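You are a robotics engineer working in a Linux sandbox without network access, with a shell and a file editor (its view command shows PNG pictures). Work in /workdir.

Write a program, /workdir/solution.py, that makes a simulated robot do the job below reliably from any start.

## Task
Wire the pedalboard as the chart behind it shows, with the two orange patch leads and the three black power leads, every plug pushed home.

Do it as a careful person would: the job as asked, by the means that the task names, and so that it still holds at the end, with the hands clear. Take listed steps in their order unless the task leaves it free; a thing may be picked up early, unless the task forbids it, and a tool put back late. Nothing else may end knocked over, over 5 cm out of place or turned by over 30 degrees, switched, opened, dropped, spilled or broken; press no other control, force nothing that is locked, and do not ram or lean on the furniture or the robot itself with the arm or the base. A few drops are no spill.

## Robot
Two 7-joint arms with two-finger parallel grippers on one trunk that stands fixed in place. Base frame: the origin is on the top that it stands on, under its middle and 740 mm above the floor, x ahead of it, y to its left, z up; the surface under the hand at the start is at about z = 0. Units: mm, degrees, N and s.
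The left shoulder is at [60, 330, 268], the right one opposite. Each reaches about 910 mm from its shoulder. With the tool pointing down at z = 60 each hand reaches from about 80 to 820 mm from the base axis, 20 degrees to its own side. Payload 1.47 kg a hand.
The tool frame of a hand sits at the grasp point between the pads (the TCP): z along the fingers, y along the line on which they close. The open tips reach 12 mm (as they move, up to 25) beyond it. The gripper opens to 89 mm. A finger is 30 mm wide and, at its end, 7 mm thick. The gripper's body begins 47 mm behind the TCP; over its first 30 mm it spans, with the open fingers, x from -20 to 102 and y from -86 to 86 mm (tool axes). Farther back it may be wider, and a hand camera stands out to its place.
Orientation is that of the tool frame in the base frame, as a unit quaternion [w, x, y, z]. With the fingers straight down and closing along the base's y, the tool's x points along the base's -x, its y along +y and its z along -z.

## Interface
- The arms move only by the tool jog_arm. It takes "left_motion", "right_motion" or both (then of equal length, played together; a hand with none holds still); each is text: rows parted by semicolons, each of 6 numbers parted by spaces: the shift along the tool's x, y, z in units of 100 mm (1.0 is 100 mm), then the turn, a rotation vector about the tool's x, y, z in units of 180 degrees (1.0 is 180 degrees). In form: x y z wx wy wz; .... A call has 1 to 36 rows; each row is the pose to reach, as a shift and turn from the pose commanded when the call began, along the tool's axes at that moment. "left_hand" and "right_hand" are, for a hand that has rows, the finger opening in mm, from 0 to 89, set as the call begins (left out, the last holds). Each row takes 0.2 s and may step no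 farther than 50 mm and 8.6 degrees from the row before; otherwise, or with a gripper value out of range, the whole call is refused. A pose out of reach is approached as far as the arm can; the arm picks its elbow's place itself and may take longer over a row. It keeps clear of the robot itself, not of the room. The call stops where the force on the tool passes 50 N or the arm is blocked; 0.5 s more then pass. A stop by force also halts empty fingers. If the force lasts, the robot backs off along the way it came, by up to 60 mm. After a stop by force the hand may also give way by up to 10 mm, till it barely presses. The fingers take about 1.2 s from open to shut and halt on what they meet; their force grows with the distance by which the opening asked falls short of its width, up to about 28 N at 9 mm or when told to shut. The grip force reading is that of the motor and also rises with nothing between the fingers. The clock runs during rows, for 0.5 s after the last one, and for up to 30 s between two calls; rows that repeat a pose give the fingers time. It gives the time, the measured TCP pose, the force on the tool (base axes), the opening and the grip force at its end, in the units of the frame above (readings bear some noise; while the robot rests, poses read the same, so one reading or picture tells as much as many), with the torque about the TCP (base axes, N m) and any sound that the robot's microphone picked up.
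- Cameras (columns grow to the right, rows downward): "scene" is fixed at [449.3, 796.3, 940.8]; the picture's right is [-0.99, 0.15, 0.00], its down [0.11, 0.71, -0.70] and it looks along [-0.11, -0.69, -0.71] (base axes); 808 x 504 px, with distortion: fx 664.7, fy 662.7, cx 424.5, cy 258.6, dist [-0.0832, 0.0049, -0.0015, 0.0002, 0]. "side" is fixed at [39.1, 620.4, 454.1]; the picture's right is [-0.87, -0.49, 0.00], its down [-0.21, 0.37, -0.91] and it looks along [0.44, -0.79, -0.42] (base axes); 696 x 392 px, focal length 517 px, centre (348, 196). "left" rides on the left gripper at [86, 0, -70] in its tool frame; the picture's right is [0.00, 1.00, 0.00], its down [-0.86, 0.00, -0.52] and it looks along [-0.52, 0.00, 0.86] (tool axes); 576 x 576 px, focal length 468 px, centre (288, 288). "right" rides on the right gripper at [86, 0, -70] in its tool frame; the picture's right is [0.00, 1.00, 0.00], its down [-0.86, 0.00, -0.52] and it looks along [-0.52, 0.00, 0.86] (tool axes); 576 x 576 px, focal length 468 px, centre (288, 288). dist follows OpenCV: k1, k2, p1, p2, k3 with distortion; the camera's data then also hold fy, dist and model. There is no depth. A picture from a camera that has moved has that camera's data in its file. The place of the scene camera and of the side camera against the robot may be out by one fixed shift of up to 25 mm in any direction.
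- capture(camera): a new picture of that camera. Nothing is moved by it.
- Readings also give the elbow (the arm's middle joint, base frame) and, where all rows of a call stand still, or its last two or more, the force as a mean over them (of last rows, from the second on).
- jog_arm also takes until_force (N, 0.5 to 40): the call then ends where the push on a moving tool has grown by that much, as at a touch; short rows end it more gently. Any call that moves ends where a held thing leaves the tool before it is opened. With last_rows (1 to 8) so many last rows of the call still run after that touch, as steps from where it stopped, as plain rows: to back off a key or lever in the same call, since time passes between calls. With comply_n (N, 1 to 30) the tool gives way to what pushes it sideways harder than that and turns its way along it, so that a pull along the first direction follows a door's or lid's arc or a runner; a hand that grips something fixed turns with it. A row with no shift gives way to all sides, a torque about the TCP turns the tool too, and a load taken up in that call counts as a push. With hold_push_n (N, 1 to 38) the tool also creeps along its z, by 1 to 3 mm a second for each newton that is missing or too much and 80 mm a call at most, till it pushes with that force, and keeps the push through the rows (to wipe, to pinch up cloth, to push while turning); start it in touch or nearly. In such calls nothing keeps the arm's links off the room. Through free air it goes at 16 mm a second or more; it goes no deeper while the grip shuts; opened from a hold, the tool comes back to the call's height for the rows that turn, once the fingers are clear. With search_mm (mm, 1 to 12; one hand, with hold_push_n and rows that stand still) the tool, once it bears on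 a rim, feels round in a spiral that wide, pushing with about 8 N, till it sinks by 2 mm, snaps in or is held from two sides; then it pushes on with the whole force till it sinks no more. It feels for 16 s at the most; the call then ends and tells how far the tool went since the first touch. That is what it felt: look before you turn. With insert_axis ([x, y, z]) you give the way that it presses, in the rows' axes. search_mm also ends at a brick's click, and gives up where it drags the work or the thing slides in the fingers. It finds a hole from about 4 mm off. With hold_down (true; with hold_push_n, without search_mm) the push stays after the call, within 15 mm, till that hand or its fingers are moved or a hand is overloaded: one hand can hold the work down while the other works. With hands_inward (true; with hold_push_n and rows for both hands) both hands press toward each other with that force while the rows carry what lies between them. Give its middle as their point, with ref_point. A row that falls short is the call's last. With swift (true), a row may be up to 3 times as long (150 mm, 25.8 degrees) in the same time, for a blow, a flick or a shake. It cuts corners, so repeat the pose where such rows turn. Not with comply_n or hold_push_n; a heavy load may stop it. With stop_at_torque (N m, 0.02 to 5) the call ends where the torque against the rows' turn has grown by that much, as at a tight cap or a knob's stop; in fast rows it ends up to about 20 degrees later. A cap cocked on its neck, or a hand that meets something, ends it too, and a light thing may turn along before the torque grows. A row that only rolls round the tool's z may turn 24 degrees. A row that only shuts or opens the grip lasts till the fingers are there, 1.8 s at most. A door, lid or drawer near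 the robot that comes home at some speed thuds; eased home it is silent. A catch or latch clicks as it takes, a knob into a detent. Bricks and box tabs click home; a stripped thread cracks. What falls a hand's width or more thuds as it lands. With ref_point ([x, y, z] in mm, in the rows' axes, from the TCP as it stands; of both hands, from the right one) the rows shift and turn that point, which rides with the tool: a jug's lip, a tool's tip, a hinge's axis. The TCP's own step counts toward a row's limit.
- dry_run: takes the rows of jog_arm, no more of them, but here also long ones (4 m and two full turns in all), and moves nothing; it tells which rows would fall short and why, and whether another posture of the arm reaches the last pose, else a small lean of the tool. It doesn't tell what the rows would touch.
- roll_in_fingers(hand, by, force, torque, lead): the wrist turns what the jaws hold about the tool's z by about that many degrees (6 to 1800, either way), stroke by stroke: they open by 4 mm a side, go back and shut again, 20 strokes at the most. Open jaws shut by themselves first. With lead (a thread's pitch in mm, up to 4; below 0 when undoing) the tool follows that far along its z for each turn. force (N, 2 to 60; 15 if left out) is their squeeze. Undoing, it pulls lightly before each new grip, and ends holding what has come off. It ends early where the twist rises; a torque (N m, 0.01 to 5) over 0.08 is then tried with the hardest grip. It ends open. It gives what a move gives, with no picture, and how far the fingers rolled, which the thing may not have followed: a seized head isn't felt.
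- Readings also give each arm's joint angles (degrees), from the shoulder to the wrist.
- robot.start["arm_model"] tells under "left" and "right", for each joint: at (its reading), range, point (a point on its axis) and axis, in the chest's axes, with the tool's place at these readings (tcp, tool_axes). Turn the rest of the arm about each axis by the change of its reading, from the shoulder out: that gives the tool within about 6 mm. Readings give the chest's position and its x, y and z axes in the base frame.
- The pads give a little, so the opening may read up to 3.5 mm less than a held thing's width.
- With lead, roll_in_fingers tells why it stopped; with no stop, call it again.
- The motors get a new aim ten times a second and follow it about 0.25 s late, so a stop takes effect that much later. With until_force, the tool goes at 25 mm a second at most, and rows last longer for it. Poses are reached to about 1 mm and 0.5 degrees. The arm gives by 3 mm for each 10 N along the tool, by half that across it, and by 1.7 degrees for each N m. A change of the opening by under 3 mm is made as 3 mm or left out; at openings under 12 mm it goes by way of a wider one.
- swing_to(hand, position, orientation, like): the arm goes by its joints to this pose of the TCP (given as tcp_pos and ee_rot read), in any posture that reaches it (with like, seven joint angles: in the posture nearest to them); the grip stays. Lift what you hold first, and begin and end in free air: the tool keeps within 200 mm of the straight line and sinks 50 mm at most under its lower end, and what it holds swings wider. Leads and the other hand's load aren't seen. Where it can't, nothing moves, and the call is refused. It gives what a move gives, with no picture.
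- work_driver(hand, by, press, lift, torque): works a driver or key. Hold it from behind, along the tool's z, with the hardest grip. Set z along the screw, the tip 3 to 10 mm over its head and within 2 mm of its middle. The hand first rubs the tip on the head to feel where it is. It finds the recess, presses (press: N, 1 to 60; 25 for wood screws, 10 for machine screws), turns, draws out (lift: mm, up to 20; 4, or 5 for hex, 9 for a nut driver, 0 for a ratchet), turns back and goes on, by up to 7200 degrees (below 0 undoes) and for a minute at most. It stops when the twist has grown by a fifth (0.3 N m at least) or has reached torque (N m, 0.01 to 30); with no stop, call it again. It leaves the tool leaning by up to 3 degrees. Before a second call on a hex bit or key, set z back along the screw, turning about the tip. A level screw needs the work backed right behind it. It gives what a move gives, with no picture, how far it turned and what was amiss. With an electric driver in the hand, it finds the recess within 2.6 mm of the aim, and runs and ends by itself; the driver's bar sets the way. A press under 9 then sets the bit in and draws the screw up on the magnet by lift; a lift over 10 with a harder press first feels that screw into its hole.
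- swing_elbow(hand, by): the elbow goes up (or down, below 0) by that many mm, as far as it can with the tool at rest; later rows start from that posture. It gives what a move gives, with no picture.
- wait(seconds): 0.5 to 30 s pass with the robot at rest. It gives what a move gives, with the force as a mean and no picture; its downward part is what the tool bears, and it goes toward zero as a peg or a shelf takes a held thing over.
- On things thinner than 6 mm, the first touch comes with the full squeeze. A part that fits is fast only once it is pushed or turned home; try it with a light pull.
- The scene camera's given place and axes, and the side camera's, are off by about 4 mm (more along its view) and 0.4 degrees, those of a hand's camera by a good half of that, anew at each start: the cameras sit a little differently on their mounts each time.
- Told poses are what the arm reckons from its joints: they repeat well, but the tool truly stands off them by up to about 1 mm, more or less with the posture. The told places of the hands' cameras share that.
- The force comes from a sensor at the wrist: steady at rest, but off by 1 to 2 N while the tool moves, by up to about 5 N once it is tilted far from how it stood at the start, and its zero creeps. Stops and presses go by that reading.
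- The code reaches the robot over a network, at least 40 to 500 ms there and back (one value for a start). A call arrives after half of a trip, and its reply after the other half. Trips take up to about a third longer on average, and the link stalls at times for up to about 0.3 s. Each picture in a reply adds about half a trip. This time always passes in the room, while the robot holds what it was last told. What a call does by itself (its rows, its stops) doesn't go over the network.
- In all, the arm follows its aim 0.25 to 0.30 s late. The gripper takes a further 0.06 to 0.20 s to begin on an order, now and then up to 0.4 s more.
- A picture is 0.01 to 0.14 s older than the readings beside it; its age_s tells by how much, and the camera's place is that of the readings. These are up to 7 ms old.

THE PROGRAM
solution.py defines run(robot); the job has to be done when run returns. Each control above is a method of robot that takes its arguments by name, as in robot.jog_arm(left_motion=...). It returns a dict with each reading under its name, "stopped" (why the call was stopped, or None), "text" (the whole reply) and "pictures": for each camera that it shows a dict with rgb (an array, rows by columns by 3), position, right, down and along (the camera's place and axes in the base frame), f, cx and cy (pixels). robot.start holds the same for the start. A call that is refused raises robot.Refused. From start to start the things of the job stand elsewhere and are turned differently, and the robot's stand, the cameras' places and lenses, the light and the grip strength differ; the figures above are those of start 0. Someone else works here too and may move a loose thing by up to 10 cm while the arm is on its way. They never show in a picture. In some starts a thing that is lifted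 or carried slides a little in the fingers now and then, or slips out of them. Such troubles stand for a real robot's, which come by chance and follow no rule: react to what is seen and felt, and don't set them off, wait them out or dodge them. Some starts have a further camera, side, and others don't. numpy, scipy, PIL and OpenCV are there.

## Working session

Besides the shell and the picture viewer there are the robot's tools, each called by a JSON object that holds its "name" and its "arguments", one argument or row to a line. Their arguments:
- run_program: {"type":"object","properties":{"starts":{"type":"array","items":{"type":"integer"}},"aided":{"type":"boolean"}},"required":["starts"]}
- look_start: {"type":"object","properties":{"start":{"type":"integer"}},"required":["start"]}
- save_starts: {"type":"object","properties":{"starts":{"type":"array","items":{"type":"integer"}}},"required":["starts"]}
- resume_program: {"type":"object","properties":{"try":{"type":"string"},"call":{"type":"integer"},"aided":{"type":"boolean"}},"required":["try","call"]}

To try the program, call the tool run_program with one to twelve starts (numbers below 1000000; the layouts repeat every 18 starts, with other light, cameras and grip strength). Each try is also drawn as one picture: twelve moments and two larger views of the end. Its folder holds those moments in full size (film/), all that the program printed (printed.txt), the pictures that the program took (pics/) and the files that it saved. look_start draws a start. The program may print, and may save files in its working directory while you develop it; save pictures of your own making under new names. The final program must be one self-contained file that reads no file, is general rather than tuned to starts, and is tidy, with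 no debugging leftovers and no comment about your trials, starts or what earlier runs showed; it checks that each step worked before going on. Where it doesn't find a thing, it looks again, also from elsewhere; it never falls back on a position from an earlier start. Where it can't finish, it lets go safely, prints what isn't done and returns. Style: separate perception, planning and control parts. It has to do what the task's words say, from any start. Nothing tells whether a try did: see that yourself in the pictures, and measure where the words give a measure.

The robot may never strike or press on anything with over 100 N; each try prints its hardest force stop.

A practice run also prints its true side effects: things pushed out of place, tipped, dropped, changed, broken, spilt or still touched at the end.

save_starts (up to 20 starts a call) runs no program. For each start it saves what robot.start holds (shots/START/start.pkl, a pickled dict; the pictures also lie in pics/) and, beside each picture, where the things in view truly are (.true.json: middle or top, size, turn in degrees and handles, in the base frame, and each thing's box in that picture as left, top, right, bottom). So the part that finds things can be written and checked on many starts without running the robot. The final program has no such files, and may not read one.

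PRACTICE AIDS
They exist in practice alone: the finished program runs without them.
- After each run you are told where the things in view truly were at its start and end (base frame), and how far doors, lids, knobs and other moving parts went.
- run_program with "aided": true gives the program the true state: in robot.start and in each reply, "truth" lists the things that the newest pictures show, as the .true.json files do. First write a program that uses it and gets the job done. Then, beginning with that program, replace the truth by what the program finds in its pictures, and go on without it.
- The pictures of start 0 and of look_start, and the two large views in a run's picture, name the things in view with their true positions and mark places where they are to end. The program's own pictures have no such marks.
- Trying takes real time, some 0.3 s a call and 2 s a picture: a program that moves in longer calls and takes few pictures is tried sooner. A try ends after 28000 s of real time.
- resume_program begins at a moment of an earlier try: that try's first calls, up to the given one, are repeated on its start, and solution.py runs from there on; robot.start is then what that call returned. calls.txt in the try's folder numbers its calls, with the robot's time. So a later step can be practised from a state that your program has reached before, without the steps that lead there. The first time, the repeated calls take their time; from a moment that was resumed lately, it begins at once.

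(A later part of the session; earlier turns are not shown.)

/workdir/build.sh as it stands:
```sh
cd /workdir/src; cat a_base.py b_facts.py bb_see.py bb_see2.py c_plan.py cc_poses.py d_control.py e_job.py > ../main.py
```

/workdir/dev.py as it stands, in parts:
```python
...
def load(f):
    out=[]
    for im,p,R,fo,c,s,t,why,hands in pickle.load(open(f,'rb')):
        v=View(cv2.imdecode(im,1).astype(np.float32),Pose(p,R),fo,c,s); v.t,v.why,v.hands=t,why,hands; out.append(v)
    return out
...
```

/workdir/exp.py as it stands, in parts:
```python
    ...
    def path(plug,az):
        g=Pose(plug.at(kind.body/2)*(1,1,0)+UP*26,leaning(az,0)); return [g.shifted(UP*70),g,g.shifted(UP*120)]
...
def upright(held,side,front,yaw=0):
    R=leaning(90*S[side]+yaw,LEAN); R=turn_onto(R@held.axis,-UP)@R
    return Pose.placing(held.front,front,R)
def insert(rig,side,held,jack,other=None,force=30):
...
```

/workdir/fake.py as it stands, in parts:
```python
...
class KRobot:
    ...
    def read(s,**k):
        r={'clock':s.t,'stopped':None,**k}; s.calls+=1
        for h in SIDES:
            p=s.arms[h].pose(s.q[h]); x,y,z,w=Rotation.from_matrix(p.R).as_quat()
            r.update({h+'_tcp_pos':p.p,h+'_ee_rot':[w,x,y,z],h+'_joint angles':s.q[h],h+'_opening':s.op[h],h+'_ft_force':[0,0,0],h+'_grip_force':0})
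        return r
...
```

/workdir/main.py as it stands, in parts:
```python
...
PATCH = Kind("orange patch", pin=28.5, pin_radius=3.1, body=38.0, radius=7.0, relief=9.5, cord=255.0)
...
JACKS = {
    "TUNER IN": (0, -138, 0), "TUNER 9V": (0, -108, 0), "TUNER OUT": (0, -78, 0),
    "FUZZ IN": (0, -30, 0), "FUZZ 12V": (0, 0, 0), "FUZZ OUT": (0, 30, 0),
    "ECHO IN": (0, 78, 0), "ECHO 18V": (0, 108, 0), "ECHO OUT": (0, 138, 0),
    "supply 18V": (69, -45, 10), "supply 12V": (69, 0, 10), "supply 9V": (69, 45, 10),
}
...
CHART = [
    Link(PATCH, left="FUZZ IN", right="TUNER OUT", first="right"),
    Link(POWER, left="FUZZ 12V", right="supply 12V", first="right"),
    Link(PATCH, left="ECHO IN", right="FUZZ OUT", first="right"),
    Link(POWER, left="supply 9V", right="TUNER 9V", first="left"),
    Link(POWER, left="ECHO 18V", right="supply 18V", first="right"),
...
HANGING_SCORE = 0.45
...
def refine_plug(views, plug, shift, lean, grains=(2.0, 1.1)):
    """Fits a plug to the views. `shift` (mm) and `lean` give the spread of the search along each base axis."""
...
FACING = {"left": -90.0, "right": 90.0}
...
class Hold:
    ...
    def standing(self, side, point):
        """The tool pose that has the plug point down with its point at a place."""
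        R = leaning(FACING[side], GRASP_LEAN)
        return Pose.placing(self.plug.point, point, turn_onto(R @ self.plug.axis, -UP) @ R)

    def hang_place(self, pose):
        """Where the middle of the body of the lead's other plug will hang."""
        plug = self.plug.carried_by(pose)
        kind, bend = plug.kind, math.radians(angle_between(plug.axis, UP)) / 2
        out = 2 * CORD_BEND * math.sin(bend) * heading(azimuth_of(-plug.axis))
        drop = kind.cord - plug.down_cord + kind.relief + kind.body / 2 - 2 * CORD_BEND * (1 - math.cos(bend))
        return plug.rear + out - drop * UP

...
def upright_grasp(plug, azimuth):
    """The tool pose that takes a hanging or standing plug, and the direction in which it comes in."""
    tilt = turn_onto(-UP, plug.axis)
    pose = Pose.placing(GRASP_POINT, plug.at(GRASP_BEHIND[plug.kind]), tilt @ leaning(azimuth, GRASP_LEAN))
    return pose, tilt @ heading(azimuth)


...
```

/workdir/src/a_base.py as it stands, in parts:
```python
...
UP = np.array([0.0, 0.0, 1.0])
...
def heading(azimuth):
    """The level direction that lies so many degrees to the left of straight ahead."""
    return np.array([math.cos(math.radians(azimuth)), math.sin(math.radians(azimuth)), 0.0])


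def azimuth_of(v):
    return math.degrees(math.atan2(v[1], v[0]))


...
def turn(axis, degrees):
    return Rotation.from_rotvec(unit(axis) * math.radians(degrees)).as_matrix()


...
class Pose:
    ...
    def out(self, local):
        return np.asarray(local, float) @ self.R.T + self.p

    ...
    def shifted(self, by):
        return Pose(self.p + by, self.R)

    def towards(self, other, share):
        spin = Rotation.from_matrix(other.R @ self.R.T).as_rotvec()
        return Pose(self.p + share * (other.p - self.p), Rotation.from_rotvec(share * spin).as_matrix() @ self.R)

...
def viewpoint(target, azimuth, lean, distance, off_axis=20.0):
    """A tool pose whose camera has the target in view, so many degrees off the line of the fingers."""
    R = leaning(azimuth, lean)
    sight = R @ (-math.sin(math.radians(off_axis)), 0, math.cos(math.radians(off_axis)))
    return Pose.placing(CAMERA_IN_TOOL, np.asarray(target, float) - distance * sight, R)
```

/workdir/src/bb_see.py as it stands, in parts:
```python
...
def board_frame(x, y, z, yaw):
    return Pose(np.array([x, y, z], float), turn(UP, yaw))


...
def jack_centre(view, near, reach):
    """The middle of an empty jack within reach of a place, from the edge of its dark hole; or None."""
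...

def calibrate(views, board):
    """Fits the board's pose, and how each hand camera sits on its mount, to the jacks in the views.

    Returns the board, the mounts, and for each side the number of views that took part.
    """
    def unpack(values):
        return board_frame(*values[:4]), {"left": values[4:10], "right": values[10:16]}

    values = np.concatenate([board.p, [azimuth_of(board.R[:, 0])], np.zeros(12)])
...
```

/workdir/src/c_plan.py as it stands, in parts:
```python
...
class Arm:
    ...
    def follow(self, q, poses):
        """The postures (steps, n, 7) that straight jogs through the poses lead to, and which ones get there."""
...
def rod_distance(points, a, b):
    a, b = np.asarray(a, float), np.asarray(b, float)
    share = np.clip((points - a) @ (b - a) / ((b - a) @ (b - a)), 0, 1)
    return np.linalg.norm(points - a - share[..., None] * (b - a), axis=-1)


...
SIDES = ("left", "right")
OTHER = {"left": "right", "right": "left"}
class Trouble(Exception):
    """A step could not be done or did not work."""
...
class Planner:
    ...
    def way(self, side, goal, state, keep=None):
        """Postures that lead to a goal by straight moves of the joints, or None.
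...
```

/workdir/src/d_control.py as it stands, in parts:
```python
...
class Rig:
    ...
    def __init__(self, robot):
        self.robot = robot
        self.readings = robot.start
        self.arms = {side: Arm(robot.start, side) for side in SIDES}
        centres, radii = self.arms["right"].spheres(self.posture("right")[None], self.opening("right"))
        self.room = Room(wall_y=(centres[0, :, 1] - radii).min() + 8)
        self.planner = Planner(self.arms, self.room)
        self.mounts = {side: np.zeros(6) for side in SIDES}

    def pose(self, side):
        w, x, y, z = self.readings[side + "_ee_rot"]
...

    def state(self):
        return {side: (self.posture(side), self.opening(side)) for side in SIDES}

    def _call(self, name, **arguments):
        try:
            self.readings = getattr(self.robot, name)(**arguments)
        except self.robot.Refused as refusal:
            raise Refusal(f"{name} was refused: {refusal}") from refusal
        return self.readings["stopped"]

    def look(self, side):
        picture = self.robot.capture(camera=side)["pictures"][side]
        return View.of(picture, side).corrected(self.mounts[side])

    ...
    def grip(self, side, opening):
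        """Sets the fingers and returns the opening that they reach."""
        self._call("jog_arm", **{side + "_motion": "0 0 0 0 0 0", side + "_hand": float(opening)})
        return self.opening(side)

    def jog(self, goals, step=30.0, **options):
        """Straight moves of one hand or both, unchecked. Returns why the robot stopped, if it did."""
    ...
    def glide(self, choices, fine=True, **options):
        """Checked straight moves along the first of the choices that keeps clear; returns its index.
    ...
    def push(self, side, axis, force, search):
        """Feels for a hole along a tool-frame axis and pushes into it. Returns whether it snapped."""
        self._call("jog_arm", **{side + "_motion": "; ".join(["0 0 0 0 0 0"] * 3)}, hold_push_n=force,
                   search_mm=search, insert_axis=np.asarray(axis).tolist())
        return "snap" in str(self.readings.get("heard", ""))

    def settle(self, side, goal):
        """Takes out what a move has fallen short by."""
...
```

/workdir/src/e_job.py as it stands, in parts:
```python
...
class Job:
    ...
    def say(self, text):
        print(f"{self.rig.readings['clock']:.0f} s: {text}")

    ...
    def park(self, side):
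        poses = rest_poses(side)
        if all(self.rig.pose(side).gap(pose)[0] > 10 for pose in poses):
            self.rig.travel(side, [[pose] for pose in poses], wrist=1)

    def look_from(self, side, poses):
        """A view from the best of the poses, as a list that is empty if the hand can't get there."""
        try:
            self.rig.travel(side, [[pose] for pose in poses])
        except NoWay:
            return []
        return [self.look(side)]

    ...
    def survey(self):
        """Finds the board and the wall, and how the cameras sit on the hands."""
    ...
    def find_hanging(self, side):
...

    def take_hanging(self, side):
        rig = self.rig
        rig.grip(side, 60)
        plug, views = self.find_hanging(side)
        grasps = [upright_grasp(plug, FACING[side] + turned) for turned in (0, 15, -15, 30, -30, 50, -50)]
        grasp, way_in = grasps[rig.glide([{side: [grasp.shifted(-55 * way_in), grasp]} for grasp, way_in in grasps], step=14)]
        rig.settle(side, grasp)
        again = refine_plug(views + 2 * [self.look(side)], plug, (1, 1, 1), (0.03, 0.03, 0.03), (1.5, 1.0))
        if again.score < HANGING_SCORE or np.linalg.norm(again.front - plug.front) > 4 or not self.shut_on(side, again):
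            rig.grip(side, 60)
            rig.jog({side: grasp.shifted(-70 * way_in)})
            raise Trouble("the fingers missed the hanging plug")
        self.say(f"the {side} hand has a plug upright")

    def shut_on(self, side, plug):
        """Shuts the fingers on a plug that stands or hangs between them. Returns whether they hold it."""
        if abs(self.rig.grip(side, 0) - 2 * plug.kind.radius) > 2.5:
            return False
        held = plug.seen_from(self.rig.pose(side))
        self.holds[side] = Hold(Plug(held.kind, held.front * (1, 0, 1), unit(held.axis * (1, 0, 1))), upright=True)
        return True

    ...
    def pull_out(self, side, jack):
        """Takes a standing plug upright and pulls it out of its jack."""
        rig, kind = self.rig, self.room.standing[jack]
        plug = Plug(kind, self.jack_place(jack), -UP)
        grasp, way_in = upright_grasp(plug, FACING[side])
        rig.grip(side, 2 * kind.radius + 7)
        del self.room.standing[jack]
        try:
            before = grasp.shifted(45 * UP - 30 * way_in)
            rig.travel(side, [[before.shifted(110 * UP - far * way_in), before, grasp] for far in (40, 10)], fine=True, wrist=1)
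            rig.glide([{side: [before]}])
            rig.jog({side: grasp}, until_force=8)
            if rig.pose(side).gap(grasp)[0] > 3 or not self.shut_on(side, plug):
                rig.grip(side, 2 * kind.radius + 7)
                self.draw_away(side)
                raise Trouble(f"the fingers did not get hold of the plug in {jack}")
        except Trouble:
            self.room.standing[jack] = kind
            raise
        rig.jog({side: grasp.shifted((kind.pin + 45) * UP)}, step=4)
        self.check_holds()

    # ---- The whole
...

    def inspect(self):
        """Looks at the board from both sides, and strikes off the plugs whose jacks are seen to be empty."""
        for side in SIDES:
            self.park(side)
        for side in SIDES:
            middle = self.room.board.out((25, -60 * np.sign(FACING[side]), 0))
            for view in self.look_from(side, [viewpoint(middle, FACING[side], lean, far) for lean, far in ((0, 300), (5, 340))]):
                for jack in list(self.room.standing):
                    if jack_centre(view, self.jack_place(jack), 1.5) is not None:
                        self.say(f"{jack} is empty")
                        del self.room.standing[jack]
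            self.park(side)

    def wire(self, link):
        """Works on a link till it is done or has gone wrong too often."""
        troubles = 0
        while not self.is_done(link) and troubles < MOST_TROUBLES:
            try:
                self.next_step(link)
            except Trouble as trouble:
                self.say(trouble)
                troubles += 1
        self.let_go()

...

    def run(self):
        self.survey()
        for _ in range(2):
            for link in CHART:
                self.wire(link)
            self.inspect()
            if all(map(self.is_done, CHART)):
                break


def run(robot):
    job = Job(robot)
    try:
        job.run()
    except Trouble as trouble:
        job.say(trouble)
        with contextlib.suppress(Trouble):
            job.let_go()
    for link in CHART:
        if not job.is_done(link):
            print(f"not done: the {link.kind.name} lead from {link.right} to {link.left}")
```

```bash
cd /workdir && python3 - <<'E'
p='src/e_job.py'; s=open(p).read()
old=s[s.index('    def take_hanging(self'):s.index('    def shut_on(')]
s=s.replace(old,'''    def twirl(self, side, angles):
        """Turns a hanging lead about the vertical by the first of the angles that its hand can follow."""
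        pose = self.rig.pose(side)
        pivot = self.holds[side].hang_place(pose)
        with contextlib.suppress(NoWay):
            self.rig.glide([{side: [pose.turned(pivot, UP, share * angle) for share in (0.5, 1)]} for angle in angles])

    def take_hanging(self, side):
        """Takes the hanging plug upright. If its point leans towards the hand, the cord is in the way."""
        rig, holder = self.rig, OTHER[side]
        rig.grip(side, 60)
        plug, views = self.find_hanging(side)
        if plug.axis @ heading(FACING[side]) < -0.16:
            off = (FACING[side] - azimuth_of(plug.axis)) % 360 - 180
            self.twirl(holder, sorted((off + 95, off - 95), key=abs))
            plug, views = self.find_hanging(side)
        grasps = [upright_grasp(plug, FACING[side] + turned) for turned in (0, 15, -15, 30, -30, 50, -50)]
        grasp, way_in = grasps[rig.glide([{side: [grasp.shifted(-55 * way_in), grasp]} for grasp, way_in in grasps], step=14)]
        rig.settle(side, grasp)
        view = self.look(side)
        again = refine_plug(views + [view, view], plug, (1, 1, 1), (0.03, 0.03, 0.03), (1.5, 1.0))
        if np.linalg.norm(again.front - plug.front) > 4 or again.score < HANGING_SCORE or not self.shut_on(side, again):
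            rig.grip(side, 60)
            rig.jog({side: grasp.shifted(-70 * way_in)})
            self.twirl(holder, (40, -40))
            raise Trouble("the fingers missed the hanging plug")
        self.say(f"the {side} hand has a plug upright")

''')
old=s[s.index('    def inspect(self'):s.index('    def wire(self')]
s=s.replace(old,'''    def inspect(self):
        """Looks at the board from all round, and strikes off the plugs whose jacks are seen to be empty."""
        self.rig.popped = False
        for side in SIDES:
            self.park(side)
            self.rig.grip(side, 89)
        middle = self.room.board.out((25, 0, 0))
        for side in SIDES:
            for turned, lean in ((0, 0), (50, 10), (-30, 0)):
                azimuth = FACING[side] * (1 + turned / 90)
                for view in self.look_from(side, [viewpoint(middle, azimuth, lean, far) for far in (290, 340)]):
                    for jack in empty_jacks(view, self.room.board, self.room.standing):
                        self.say(f"{jack} is empty")
                        del self.room.standing[jack]
            self.park(side)

''')
s=s.replace('''        rig.jog({side: grasp.shifted((kind.pin + 45) * UP)}, step=4)
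''','''        rig.jog({side: grasp.shifted((kind.pin + 45) * UP)}, step=4)
        rig.popped = False
''')
old=s[s.index('    def run(self):'):s.index('def run(robot)')]
s=s.replace(old,'''    def run(self):
        self.survey()
        for link in 2 * CHART:
            self.wire(link)
            if self.rig.popped:
                self.inspect()
        for side in SIDES:
            self.park(side)


''')
open(p,'w').write(s)

p='src/a_base.py'; s=open(p).read()
s=s.replace('''    def towards(self''','''    def turned(self, pivot, axis, degrees):
        R = turn(axis, degrees)
        return Pose(pivot + R @ (self.p - pivot), R @ self.R)

    def towards(self''')
open(p,'w').write(s)

p='src/bb_see.py'; s=open(p).read()
s=s.replace('''def calibrate(''','''def empty_jacks(view, board, standing):
    """Those of the jacks with a plug on record that show their hole. A patch plug's collar looks like one."""
    collars = [board.out(JACKS[jack]) + kind.body * UP for jack, kind in standing.items() if kind is PATCH]
    places = {jack: board.out(JACKS[jack]) for jack in standing}
    return [jack for jack, place in places.items() if jack_centre(view, place, 1.5) is not None
            and all(rod_distance(collar, place, view.camera.p) > 9 for collar in collars)]


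def calibrate(''')
open(p,'w').write(s)

p='src/d_control.py'; s=open(p).read()
s=s.replace('''        self.mounts = {side: np.zeros(6) for side in SIDES}
''','''        self.mounts = {side: np.zeros(6) for side in SIDES}
        self.popped = False
''')
s=s.replace('''        return self.readings["stopped"]
''','''        self.popped |= self.heard("pop")
        return self.readings["stopped"]
''')
s=s.replace('''    def state(self):''','''    def heard(self, sound):
        return sound in str(self.readings.get("heard"))

    def state(self):''')
s=s.replace('''return "snap" in str(self.readings.get("heard", ""))''','''return self.heard("snap")''')
open(p,'w').write(s)
E
sh build.sh; python3 - <<'E'
import sys; sys.path.insert(0,'/workdir')
from dev import *
ALL={j:l.kind for l in CHART for j in (l.left,l.right)}
for run,b,t0,t1 in (('019_start27',(347.9,-179.6,64.6,0),845,870),('019_start30',(397.3,-79.7,64.4,0),910,936)):
    for v in load(f'runs/{run}/views.pkl'):
        if t0<v.t<t1 or 18<v.t<30: print(run,v.t,empty_jacks(v,board_frame(*b),ALL))
E
grep -n "" runs/019_start24/calls.txt | awk -F'\t' 'NR>415 && NR<470' | cut -c1-110
```

```text
019_start27 19.2 ['FUZZ IN', 'supply 12V', 'FUZZ OUT', 'supply 9V', 'TUNER 9V', 'supply 18V']
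019_start27 20.9 ['FUZZ IN', 'TUNER OUT', 'FUZZ 12V', 'supply 12V', 'ECHO IN', 'FUZZ OUT', 'supply 9V', 'TUNER 9V', 'supply 18V']
019_start27 29.1 ['FUZZ IN', 'TUNER OUT', 'FUZZ 12V', 'supply 12V', 'supply 9V', 'supply 18V']
019_start27 859.7 []
019_start27 865.5 []
019_start30 20.5 ['FUZZ IN']
019_start30 22.8 []
019_start30 27.0 ['FUZZ IN', 'TUNER OUT']
019_start30 927.4 []
019_start30 934.9 []
416:416 779.6 s wait
417:417 779.7 s capture
418:418 779.9 s capture
419:419 781.6 s swing_to
420:420 783.0 s swing_to
421:421 783.1 s capture
422:422 784.8 s swing_to
423:423 784.9 s capture
424:424 788.5 s jog_arm
425:425 789.9 s jog_arm
426:426 790.7 s jog_arm
427:427 790.9 s capture
428:428 792.1 s jog_arm
429:429 793.5 s jog_arm
430:430 794.3 s jog_arm
431:431 796.5 s swing_to
432:432 805.1 s wait
433:433 805.2 s capture
434:434 805.4 s capture
435:435 807.0 s swing_to
436:436 808.5 s swing_to
437:437 808.6 s capture
438:438 810.3 s swing_to
439:439 810.4 s capture
440:440 814.0 s jog_arm
441:441 815.4 s jog_arm
442:442 816.3 s jog_arm
443:443 817.1 s jog_arm
444:444 817.2 s capture
445:445 818.4 s jog_arm
446:446 819.6 s jog_arm
447:447 820.5 s jog_arm
448:448 822.2 s swing_to
449:449 830.8 s wait
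450:450 830.9 s capture
451:451 831.1 s capture
452:452 832.8 s swing_to
453:453 834.3 s swing_to
454:454 834.4 s capture
455:455 836.1 s swing_to
456:456 836.1 s capture
457:457 839.8 s jog_arm
458:458 841.2 s jog_arm
459:459 842.1 s jog_arm
460:460 842.2 s capture
461:461 844.2 s jog_arm
462:462 844.3 s capture
463:463 846.2 s jog_arm
464:464 847.4 s jog_arm
465:465 848.2 s jog_arm
466:466 850.0 s swing_to
467:467 858.8 s wait
468:468 858.9 s capture
469:469 859.0 s capture
```

{"name": "run_program", "arguments": {
  "starts": [42,31,35,21,22,26],
  "aided": true
}}

```text
start 42: the program ran to its end; ended at 1348 s after 575 calls; force stops 0; side effects: none; picture: runs/020_start42/film.png
truly, at the start (base frame, mm): orange patch lead middle [385.0, -309.0, 3.0]; orange patch plug middle [285.0, -294.0, 7.0], turned -89.0 degrees; orange patch plug middle [286.0, -330.0, 7.0], turned -89.0 degrees; orange patch lead middle [248.0, -428.0, 3.0]; orange patch plug middle [163.0, -374.0, 7.0], turned -112.0 degrees; orange patch plug middle [149.0, -407.0, 7.0], turned -112.0 degrees; black power lead middle [189.0, 90.0, 3.0]; black power plug middle [102.0, 70.0, 6.0], turned -97.0 degrees; black power plug middle [98.0, 34.0, 6.0], turned -97.0 degrees; black power lead middle [205.0, 170.0, 3.0]; black power plug middle [102.0, 199.0, 6.0], turned -96.0 degrees; black power plug middle [98.0, 164.0, 6.0], turned -96.0 degrees; black power lead middle [271.0, 298.0, 3.0]; black power plug middle [165.0, 310.0, 6.0], turned -87.0 degrees; black power plug middle [167.0, 274.0, 6.0], turned -87.0 degrees; wiring chart middle [539.0, -49.0, 133.0], turned -89.0 degrees
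truly, at the end (base frame, mm): orange patch lead middle [334.0, -50.0, 124.0]; orange patch plug middle [298.0, -2.0, 72.0], turned -141.0 degrees; orange patch plug middle [298.0, -50.0, 72.0], turned 16.0 degrees; orange patch lead middle [254.0, -135.0, 122.0]; orange patch plug middle [298.0, -158.0, 72.0], turned 45.0 degrees; orange patch plug middle [298.0, -110.0, 72.0], turned 171.0 degrees; black power lead middle [349.0, -46.0, 136.0]; black power plug middle [367.0, -125.0, 88.0], turned -145.0 degrees; black power plug middle [298.0, 28.0, 78.0], turned -115.0 degrees; black power lead middle [288.0, -108.0, 98.0]; black power plug middle [367.0, -80.0, 88.0], turned 42.0 degrees; black power plug middle [298.0, -80.0, 78.0], turned -131.0 degrees; black power lead middle [288.0, -94.0, 128.0]; black power plug middle [298.0, -188.0, 78.0], turned 37.0 degrees; black power plug middle [367.0, -35.0, 89.0], turned -134.0 degrees; white shipping box lid flap middle [270.0, 367.0, 2.0], turned to 0.0 degrees (shut 90.0, open 0.0)
truly, parts that move: white shipping box lid flap turns from 90 (shut) to 0 (open) degrees: 0 at the start, 0 to 0 on the way, 0 at the end
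________________________________________________________________________________________________________________________________________________________________________________________________________________________________________________________________________________________________________________________________________________________________________________________________________________________________________________________________________________________________________________________________________________________________________________________________________________________________________________________________________________________________________________________________________________________________________________________________________________________________________________________________________________________________________________________________________________________________________________________________________________________________________________________________________________________________________________________________________________________________________________________________________________________________________________________________________________________________________________________________________________________________________________________________________________________________________________________________________________________________________________________________________________________________________________________________________________________________________________________________________________________________________________________________________________________________________________________________________________________________________________________________________________________________________________________________________________________________________________________________________________________________________________________________________________________________________________________________________________________________________________________________________________________________________________________________________________________________________________________________________________________________________________________________________________________________________________________________________________________________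___________________________________________________________________________________________________

start 31: the program ran to its end; ended at 1745 s after 876 calls; force stops 0; side effects: none; picture: runs/020_start31/film.png
truly, at the start (base frame, mm): orange patch lead middle [480.0, -311.0, 3.0]; orange patch plug middle [384.0, -278.0, 7.0], turned -98.0 degrees; orange patch plug middle [379.0, -314.0, 7.0], turned -99.0 degrees; orange patch lead middle [415.0, -467.0, 3.0]; orange patch plug middle [334.0, -411.0, 7.0], turned -121.0 degrees; orange patch plug middle [316.0, -441.0, 7.0], turned -121.0 degrees; black power lead middle [255.0, 66.0, 4.0]; black power plug middle [189.0, 61.0, 6.0], turned -129.0 degrees; black power plug middle [166.0, 33.0, 6.0], turned -129.0 degrees; black power lead middle [358.0, 113.0, 3.0]; black power plug middle [262.0, 150.0, 6.0], turned -111.0 degrees; black power plug middle [249.0, 116.0, 6.0], turned -110.0 degrees; black power lead middle [372.0, 341.0, 4.0]; black power plug middle [269.0, 310.0, 6.0], turned -58.0 degrees; black power plug middle [288.0, 279.0, 6.0], turned -58.0 degrees; wiring chart middle [648.0, -102.0, 133.0], turned -90.0 degrees
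truly, at the end (base frame, mm): orange patch lead middle [438.0, -43.0, 132.0]; orange patch plug middle [398.0, -2.0, 72.0], turned -148.0 degrees; orange patch plug middle [398.0, -50.0, 72.0], turned 21.0 degrees; orange patch lead middle [357.0, -146.0, 136.0]; orange patch plug middle [398.0, -158.0, 72.0], turned 49.0 degrees; orange patch plug middle [398.0, -110.0, 72.0], turned -163.0 degrees; black power lead middle [475.0, -51.0, 89.0]; black power plug middle [467.0, -82.0, 94.0], turned -117.0 degrees; black power plug middle [417.0, -67.0, 71.0], turned 27.0 degrees; black power lead middle [407.0, -112.0, 124.0]; black power plug middle [398.0, -188.0, 78.0], turned -32.0 degrees; black power plug middle [467.0, -35.0, 88.0], turned -84.0 degrees; black power lead middle [391.0, -66.0, 115.0]; black power plug middle [467.0, -125.0, 88.0], turned 18.0 degrees; black power plug middle [398.0, 28.0, 78.0], turned -122.0 degrees; white shipping box lid flap middle [370.0, 367.0, 2.0], turned to -0.0 degrees (shut 90.0, open 0.0)
truly, parts that move: white shipping box lid flap turns from 90 (shut) to 0 (open) degrees: -0 at the start, -0 to -0 on the way, -0 at the end; white shipping box right lid wing turns from 90 (shut) to 0 (open) degrees: 0 at the start, 0 to 0 on the way, 0 at the end
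________________________________________________________________________________________________________________________________________________________________________________________________________________________________________________________________________________________________________________________________________________________________________________________________________________________________________________________________________________________________________________________________________________________________________________________________________________________________________________________________________________________________________________________________________________________________________________________________________________________________________________________________________________________________________________________________________________________________________________________________________________________________________________________________________________________________________________________________________________________________________________________________________________________________________________________________________________________________________________________________________________________________________________________________________________________________________________________________________________________________________________________________________________________________________________________________________________________________________________________________________________________________________________________________________________________________________________________________________________________________________________________________________________________________________________________________________________________________________________________________________________________________________________________________________________________________________________________________________________________________________________________________________________________________________________________________________________________________________________________________________________________________________________________________________________________________________________________________________________________________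___________________________________________________________________________________________________

start 35: the program ran to its end; ended at 967 s after 455 calls; force stops 0; side effects: none; picture: runs/020_start35/film.png
truly, at the start (base frame, mm): orange patch lead middle [305.0, -346.0, 3.0]; orange patch plug middle [205.0, -332.0, 7.0], turned -88.0 degrees; orange patch plug middle [206.0, -368.0, 7.0], turned -88.0 degrees; orange patch lead middle [447.0, -452.0, 3.0]; orange patch plug middle [359.0, -402.0, 7.0], turned -109.0 degrees; orange patch plug middle [347.0, -436.0, 7.0], turned -109.0 degrees; black power lead middle [280.0, 70.0, 3.0]; black power plug middle [180.0, 107.0, 6.0], turned -101.0 degrees; black power plug middle [173.0, 71.0, 6.0], turned -101.0 degrees; black power lead middle [381.0, 159.0, 3.0]; black power plug middle [275.0, 167.0, 6.0], turned -85.0 degrees; black power plug middle [278.0, 131.0, 6.0], turned -85.0 degrees; black power lead middle [230.0, 226.0, 3.0]; black power plug middle [124.0, 213.0, 6.0], turned -73.0 degrees; black power plug middle [135.0, 179.0, 6.0], turned -73.0 degrees; wiring chart middle [593.0, -147.0, 133.0], turned -91.0 degrees
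truly, at the end (base frame, mm): orange patch lead middle [388.0, -93.0, 129.0]; orange patch plug middle [348.0, -52.0, 72.0], turned -142.0 degrees; orange patch plug middle [348.0, -100.0, 72.0], turned 18.0 degrees; orange patch lead middle [305.0, -193.0, 126.0]; orange patch plug middle [348.0, -208.0, 72.0], turned 27.0 degrees; orange patch plug middle [348.0, -160.0, 72.0], turned -173.0 degrees; black power lead middle [336.0, -148.0, 127.0]; black power plug middle [348.0, -238.0, 78.0], turned 47.0 degrees; black power plug middle [417.0, -85.0, 88.0], turned -128.0 degrees; black power lead middle [340.0, -160.0, 107.0]; black power plug middle [417.0, -130.0, 88.0], turned 36.0 degrees; black power plug middle [348.0, -130.0, 78.0], turned -121.0 degrees; black power lead middle [338.0, -118.0, 125.0]; black power plug middle [417.0, -175.0, 88.0], turned 43.0 degrees; black power plug middle [348.0, -22.0, 78.0], turned -129.0 degrees; white shipping box lid flap middle [320.0, 317.0, 2.0], turned to 0.0 degrees (shut 90.0, open 0.0)
truly, parts that move: white shipping box lid flap turns from 90 (shut) to 0 (open) degrees: 0 at the start, 0 to 0 on the way, 0 at the end
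________________________________________________________________________________________________________________________________________________________________________________________________________________________________________________________________________________________________________________________________________________________________________________________________________________________________________________________________________________________________________________________________________________________________________________________________________________________________________________________________________________________________________________________________________________________________________________________________________________________________________________________________________________________________________________________________________________________________________________________________________________________________________________________________________________________________________________________________________________________________________________________________________________________________________________________________________________________________________________________________________________________________________________________________________________________________________________________________________________________________________________________________________________________________________________________________________________________________________________________________________________________________________________________________________________________________________________________________________________________________________________________________________________________________________________________________________________________________________________________________________________________________________________________________________________________________________________________________________________________________________________________________________________________________________________________________________________________________________________________________________________________________________________________________________________________________________________________________________________________________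___________________________________________________________________________________________________

start 21: the program ran to its end; ended at 1476 s after 661 calls; force stops 0; side effects: none; picture: runs/020_start21/film.png
truly, at the start (base frame, mm): orange patch lead middle [252.0, -238.0, 3.0]; orange patch plug middle [169.0, -177.0, 7.0], turned -106.0 degrees; orange patch plug middle [160.0, -212.0, 7.0], turned -106.0 degrees; orange patch lead middle [438.0, -382.0, 3.0]; orange patch plug middle [337.0, -394.0, 7.0], turned -73.0 degrees; orange patch plug middle [348.0, -428.0, 7.0], turned -73.0 degrees; black power lead middle [354.0, 117.0, 3.0]; black power plug middle [249.0, 136.0, 6.0], turned -90.0 degrees; black power plug middle [249.0, 100.0, 6.0], turned -90.0 degrees; black power lead middle [525.0, 227.0, 3.0]; black power plug middle [419.0, 226.0, 6.0], turned -80.0 degrees; black power plug middle [425.0, 191.0, 6.0], turned -80.0 degrees; black power lead middle [295.0, 200.0, 3.0]; black power plug middle [224.0, 280.0, 6.0], turned -129.0 degrees; black power plug middle [202.0, 252.0, 6.0], turned -129.0 degrees; wiring chart middle [635.0, -131.0, 133.0], turned -93.0 degrees
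truly, at the end (base frame, mm): orange patch lead middle [361.0, -137.0, 109.0]; orange patch plug middle [398.0, -158.0, 72.0], turned -3.0 degrees; orange patch plug middle [398.0, -110.0, 72.0], turned 168.0 degrees; orange patch lead middle [441.0, -42.0, 117.0]; orange patch plug middle [398.0, -2.0, 72.0], turned -127.0 degrees; orange patch plug middle [398.0, -50.0, 72.0], turned 58.0 degrees; black power lead middle [389.0, -98.0, 113.0]; black power plug middle [398.0, -188.0, 79.0], turned 48.0 degrees; black power plug middle [467.0, -35.0, 88.0], turned -118.0 degrees; black power lead middle [391.0, -59.0, 114.0]; black power plug middle [467.0, -125.0, 88.0], turned 32.0 degrees; black power plug middle [398.0, 28.0, 78.0], turned -124.0 degrees; black power lead middle [391.0, -103.0, 93.0]; black power plug middle [467.0, -80.0, 88.0], turned 53.0 degrees; black power plug middle [398.0, -80.0, 79.0], turned -117.0 degrees; white shipping box lid flap middle [370.0, 367.0, 2.0], turned to 0.0 degrees (shut 90.0, open 0.0)
truly, parts that move: white shipping box lid flap turns from 90 (shut) to 0 (open) degrees: 0 at the start, 0 to 0 on the way, 0 at the end
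________________________________________________________________________________________________________________________________________________________________________________________________________________________________________________________________________________________________________________________________________________________________________________________________________________________________________________________________________________________________________________________________________________________________________________________________________________________________________________________________________________________________________________________________________________________________________________________________________________________________________________________________________________________________________________________________________________________________________________________________________________________________________________________________________________________________________________________________________________________________________________________________________________________________________________________________________________________________________________________________________________________________________________________________________________________________________________________________________________________________________________________________________________________________________________________________________________________________________________________________________________________________________________________________________________________________________________________________________________________________________________________________________________________________________________________________________________________________________________________________________________________________________________________________________________________________________________________________________________________________________________________________________________________________________________________________________________________________________________________________________________________________________________________________________________________________________________________________________________________________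___________________________________________________________________________________________________

start 22: the program ran to its end; ended at 1297 s after 602 calls; force stops 0; side effects: none; picture: runs/020_start22/film.png
truly, at the start (base frame, mm): orange patch lead middle [286.0, -315.0, 3.0]; orange patch plug middle [210.0, -249.0, 7.0], turned -121.0 degrees; orange patch plug middle [192.0, -280.0, 7.0], turned -121.0 degrees; orange patch lead middle [350.0, -381.0, 3.0]; orange patch plug middle [249.0, -382.0, 7.0], turned -79.0 degrees; orange patch plug middle [256.0, -417.0, 7.0], turned -79.0 degrees; black power lead middle [292.0, 103.0, 3.0]; black power plug middle [201.0, 135.0, 6.0], turned -120.0 degrees; black power plug middle [183.0, 104.0, 6.0], turned -120.0 degrees; black power lead middle [412.0, 205.0, 3.0]; black power plug middle [306.0, 221.0, 6.0], turned -89.0 degrees; black power plug middle [307.0, 185.0, 6.0], turned -89.0 degrees; black power lead middle [310.0, 245.0, 3.0]; black power plug middle [219.0, 278.0, 6.0], turned -119.0 degrees; black power plug middle [202.0, 247.0, 6.0], turned -119.0 degrees; white shipping box lid flap middle [370.0, 367.0, 2.0], turned to 0.0 degrees (shut 90.0, open 0.0)
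truly, at the end (base frame, mm): orange patch lead middle [358.0, -35.0, 105.0]; orange patch plug middle [398.0, -50.0, 72.0], turned 34.0 degrees; orange patch plug middle [398.0, -2.0, 72.0], turned -116.0 degrees; orange patch lead middle [360.0, -144.0, 99.0]; orange patch plug middle [398.0, -158.0, 72.0], turned 26.0 degrees; orange patch plug middle [398.0, -110.0, 72.0], turned -82.0 degrees; black power lead middle [389.0, -67.0, 115.0]; black power plug middle [467.0, -125.0, 88.0], turned 67.0 degrees; black power plug middle [398.0, 28.0, 78.0], turned -105.0 degrees; black power lead middle [392.0, -104.0, 112.0]; black power plug middle [398.0, -188.0, 78.0], turned 42.0 degrees; black power plug middle [467.0, -35.0, 88.0], turned -119.0 degrees; black power lead middle [408.0, -121.0, 102.0]; black power plug middle [467.0, -80.0, 88.0], turned 80.0 degrees; black power plug middle [397.0, -80.0, 79.0], turned -92.0 degrees; white shipping box lid flap middle [370.0, 367.0, 2.0], turned to 0.0 degrees (shut 90.0, open 0.0)
truly, parts that move: white shipping box lid flap turns from 90 (shut) to 0 (open) degrees: 0 at the start, 0 to 0 on the way, 0 at the end
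________________________________________________________________________________________________________________________________________________________________________________________________________________________________________________________________________________________________________________________________________________________________________________________________________________________________________________________________________________________________________________________________________________________________________________________________________________________________________________________________________________________________________________________________________________________________________________________________________________________________________________________________________________________________________________________________________________________________________________________________________________________________________________________________________________________________________________________________________________________________________________________________________________________________________________________________________________________________________________________________________________________________________________________________________________________________________________________________________________________________________________________________________________________________________________________________________________________________________________________________________________________________________________________________________________________________________________________________________________________________________________________________________________________________________________________________________________________________________________________________________________________________________________________________________________________________________________________________________________________________________________________________________________________________________________________________________________________________________________________________________________________________________________________________________________________________________________________________________________________________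___________________________________________________________________________________________________

start 26: the program ran to its end; ended at 1193 s after 615 calls; force stops 15, the hardest at 78 N; side effects: pb patch0 is still touched; pb power1 is still touched; picture: runs/020_start26/film.png
truly, at the start (base frame, mm): orange patch lead middle [276.0, -247.0, 3.0]; orange patch plug middle [192.0, -193.0, 7.0], turned -93.0 degrees; orange patch plug middle [190.0, -229.0, 7.0], turned -93.0 degrees; orange patch lead middle [301.0, -327.0, 3.0]; orange patch plug middle [203.0, -301.0, 7.0], turned -95.0 degrees; orange patch plug middle [200.0, -337.0, 7.0], turned -95.0 degrees; black power lead middle [291.0, 94.0, 5.0]; black power plug middle [218.0, 55.0, 6.0], turned -88.0 degrees; black power plug middle [219.0, 19.0, 6.0], turned -88.0 degrees; black power lead middle [372.0, 168.0, 3.0]; black power plug middle [271.0, 201.0, 6.0], turned -101.0 degrees; black power plug middle [266.0, 166.0, 6.0], turned -99.0 degrees; black power lead middle [298.0, 195.0, 3.0]; black power plug middle [205.0, 241.0, 6.0], turned -105.0 degrees; black power plug middle [189.0, 208.0, 6.0], turned -105.0 degrees; wiring chart middle [634.0, -117.0, 133.0], turned -90.0 degrees
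truly, at the end (base frame, mm): orange patch lead middle [363.0, -3.0, 143.0]; orange patch plug middle [398.0, -49.0, 82.0], turned 0.0 degrees; orange patch plug middle [398.0, -2.0, 72.0], turned -156.0 degrees; orange patch lead middle [355.0, -142.0, 130.0]; orange patch plug middle [398.0, -158.0, 72.0], turned 36.0 degrees; orange patch plug middle [398.0, -110.0, 72.0], turned -173.0 degrees; black power lead middle [432.0, -44.0, 125.0]; black power plug middle [467.0, -80.0, 88.0], turned -134.0 degrees; black power plug middle [398.0, -80.0, 78.0], turned 62.0 degrees; black power lead middle [396.0, -47.0, 144.0]; black power plug middle [467.0, -125.0, 89.0], turned 28.0 degrees; black power plug middle [398.0, 29.0, 79.0], turned -116.0 degrees; black power lead middle [352.0, -32.0, 80.0]; black power plug middle [228.0, 17.0, 6.0], turned 125.0 degrees; black power plug middle [467.0, -34.0, 89.0], turned -132.0 degrees; wiring chart middle [634.0, -117.0, 133.0], turned -90.0 degrees
truly, parts that move: white shipping box lid flap turns from 90 (shut) to 0 (open) degrees: 0 at the start, 0 to 0 on the way, 0 at the end
______________________________________________________________________________________________________________________________________________________________________________________________________________________________________________________________________________________________________________________________________________________________________________________________________________________________________________________________________________________________________________________________________________________________________________________________________________________________________________________________________________________________________________________________________________________________________________________________________________________________________________________________________________________________________________________________________________________________________________________________________________________________________________________________________________________________________________________________________________________________________________________________________________________________________________________________________________________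_____________________________________________________________________________________________________________________________________________________________________________________________________________________________________________________________________________________________________________________________________________________________________________________________________________________________________________________________________________________________________________________________________________________________________________________________________________________________________________________________________________________________________________________________________________________________________________________________________________________________________________________________________________________________________________________________________________________________________________________________________________________________________________________________________________________________________________________________________________________________________________________________________________________________________________________________________________________________________________
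```

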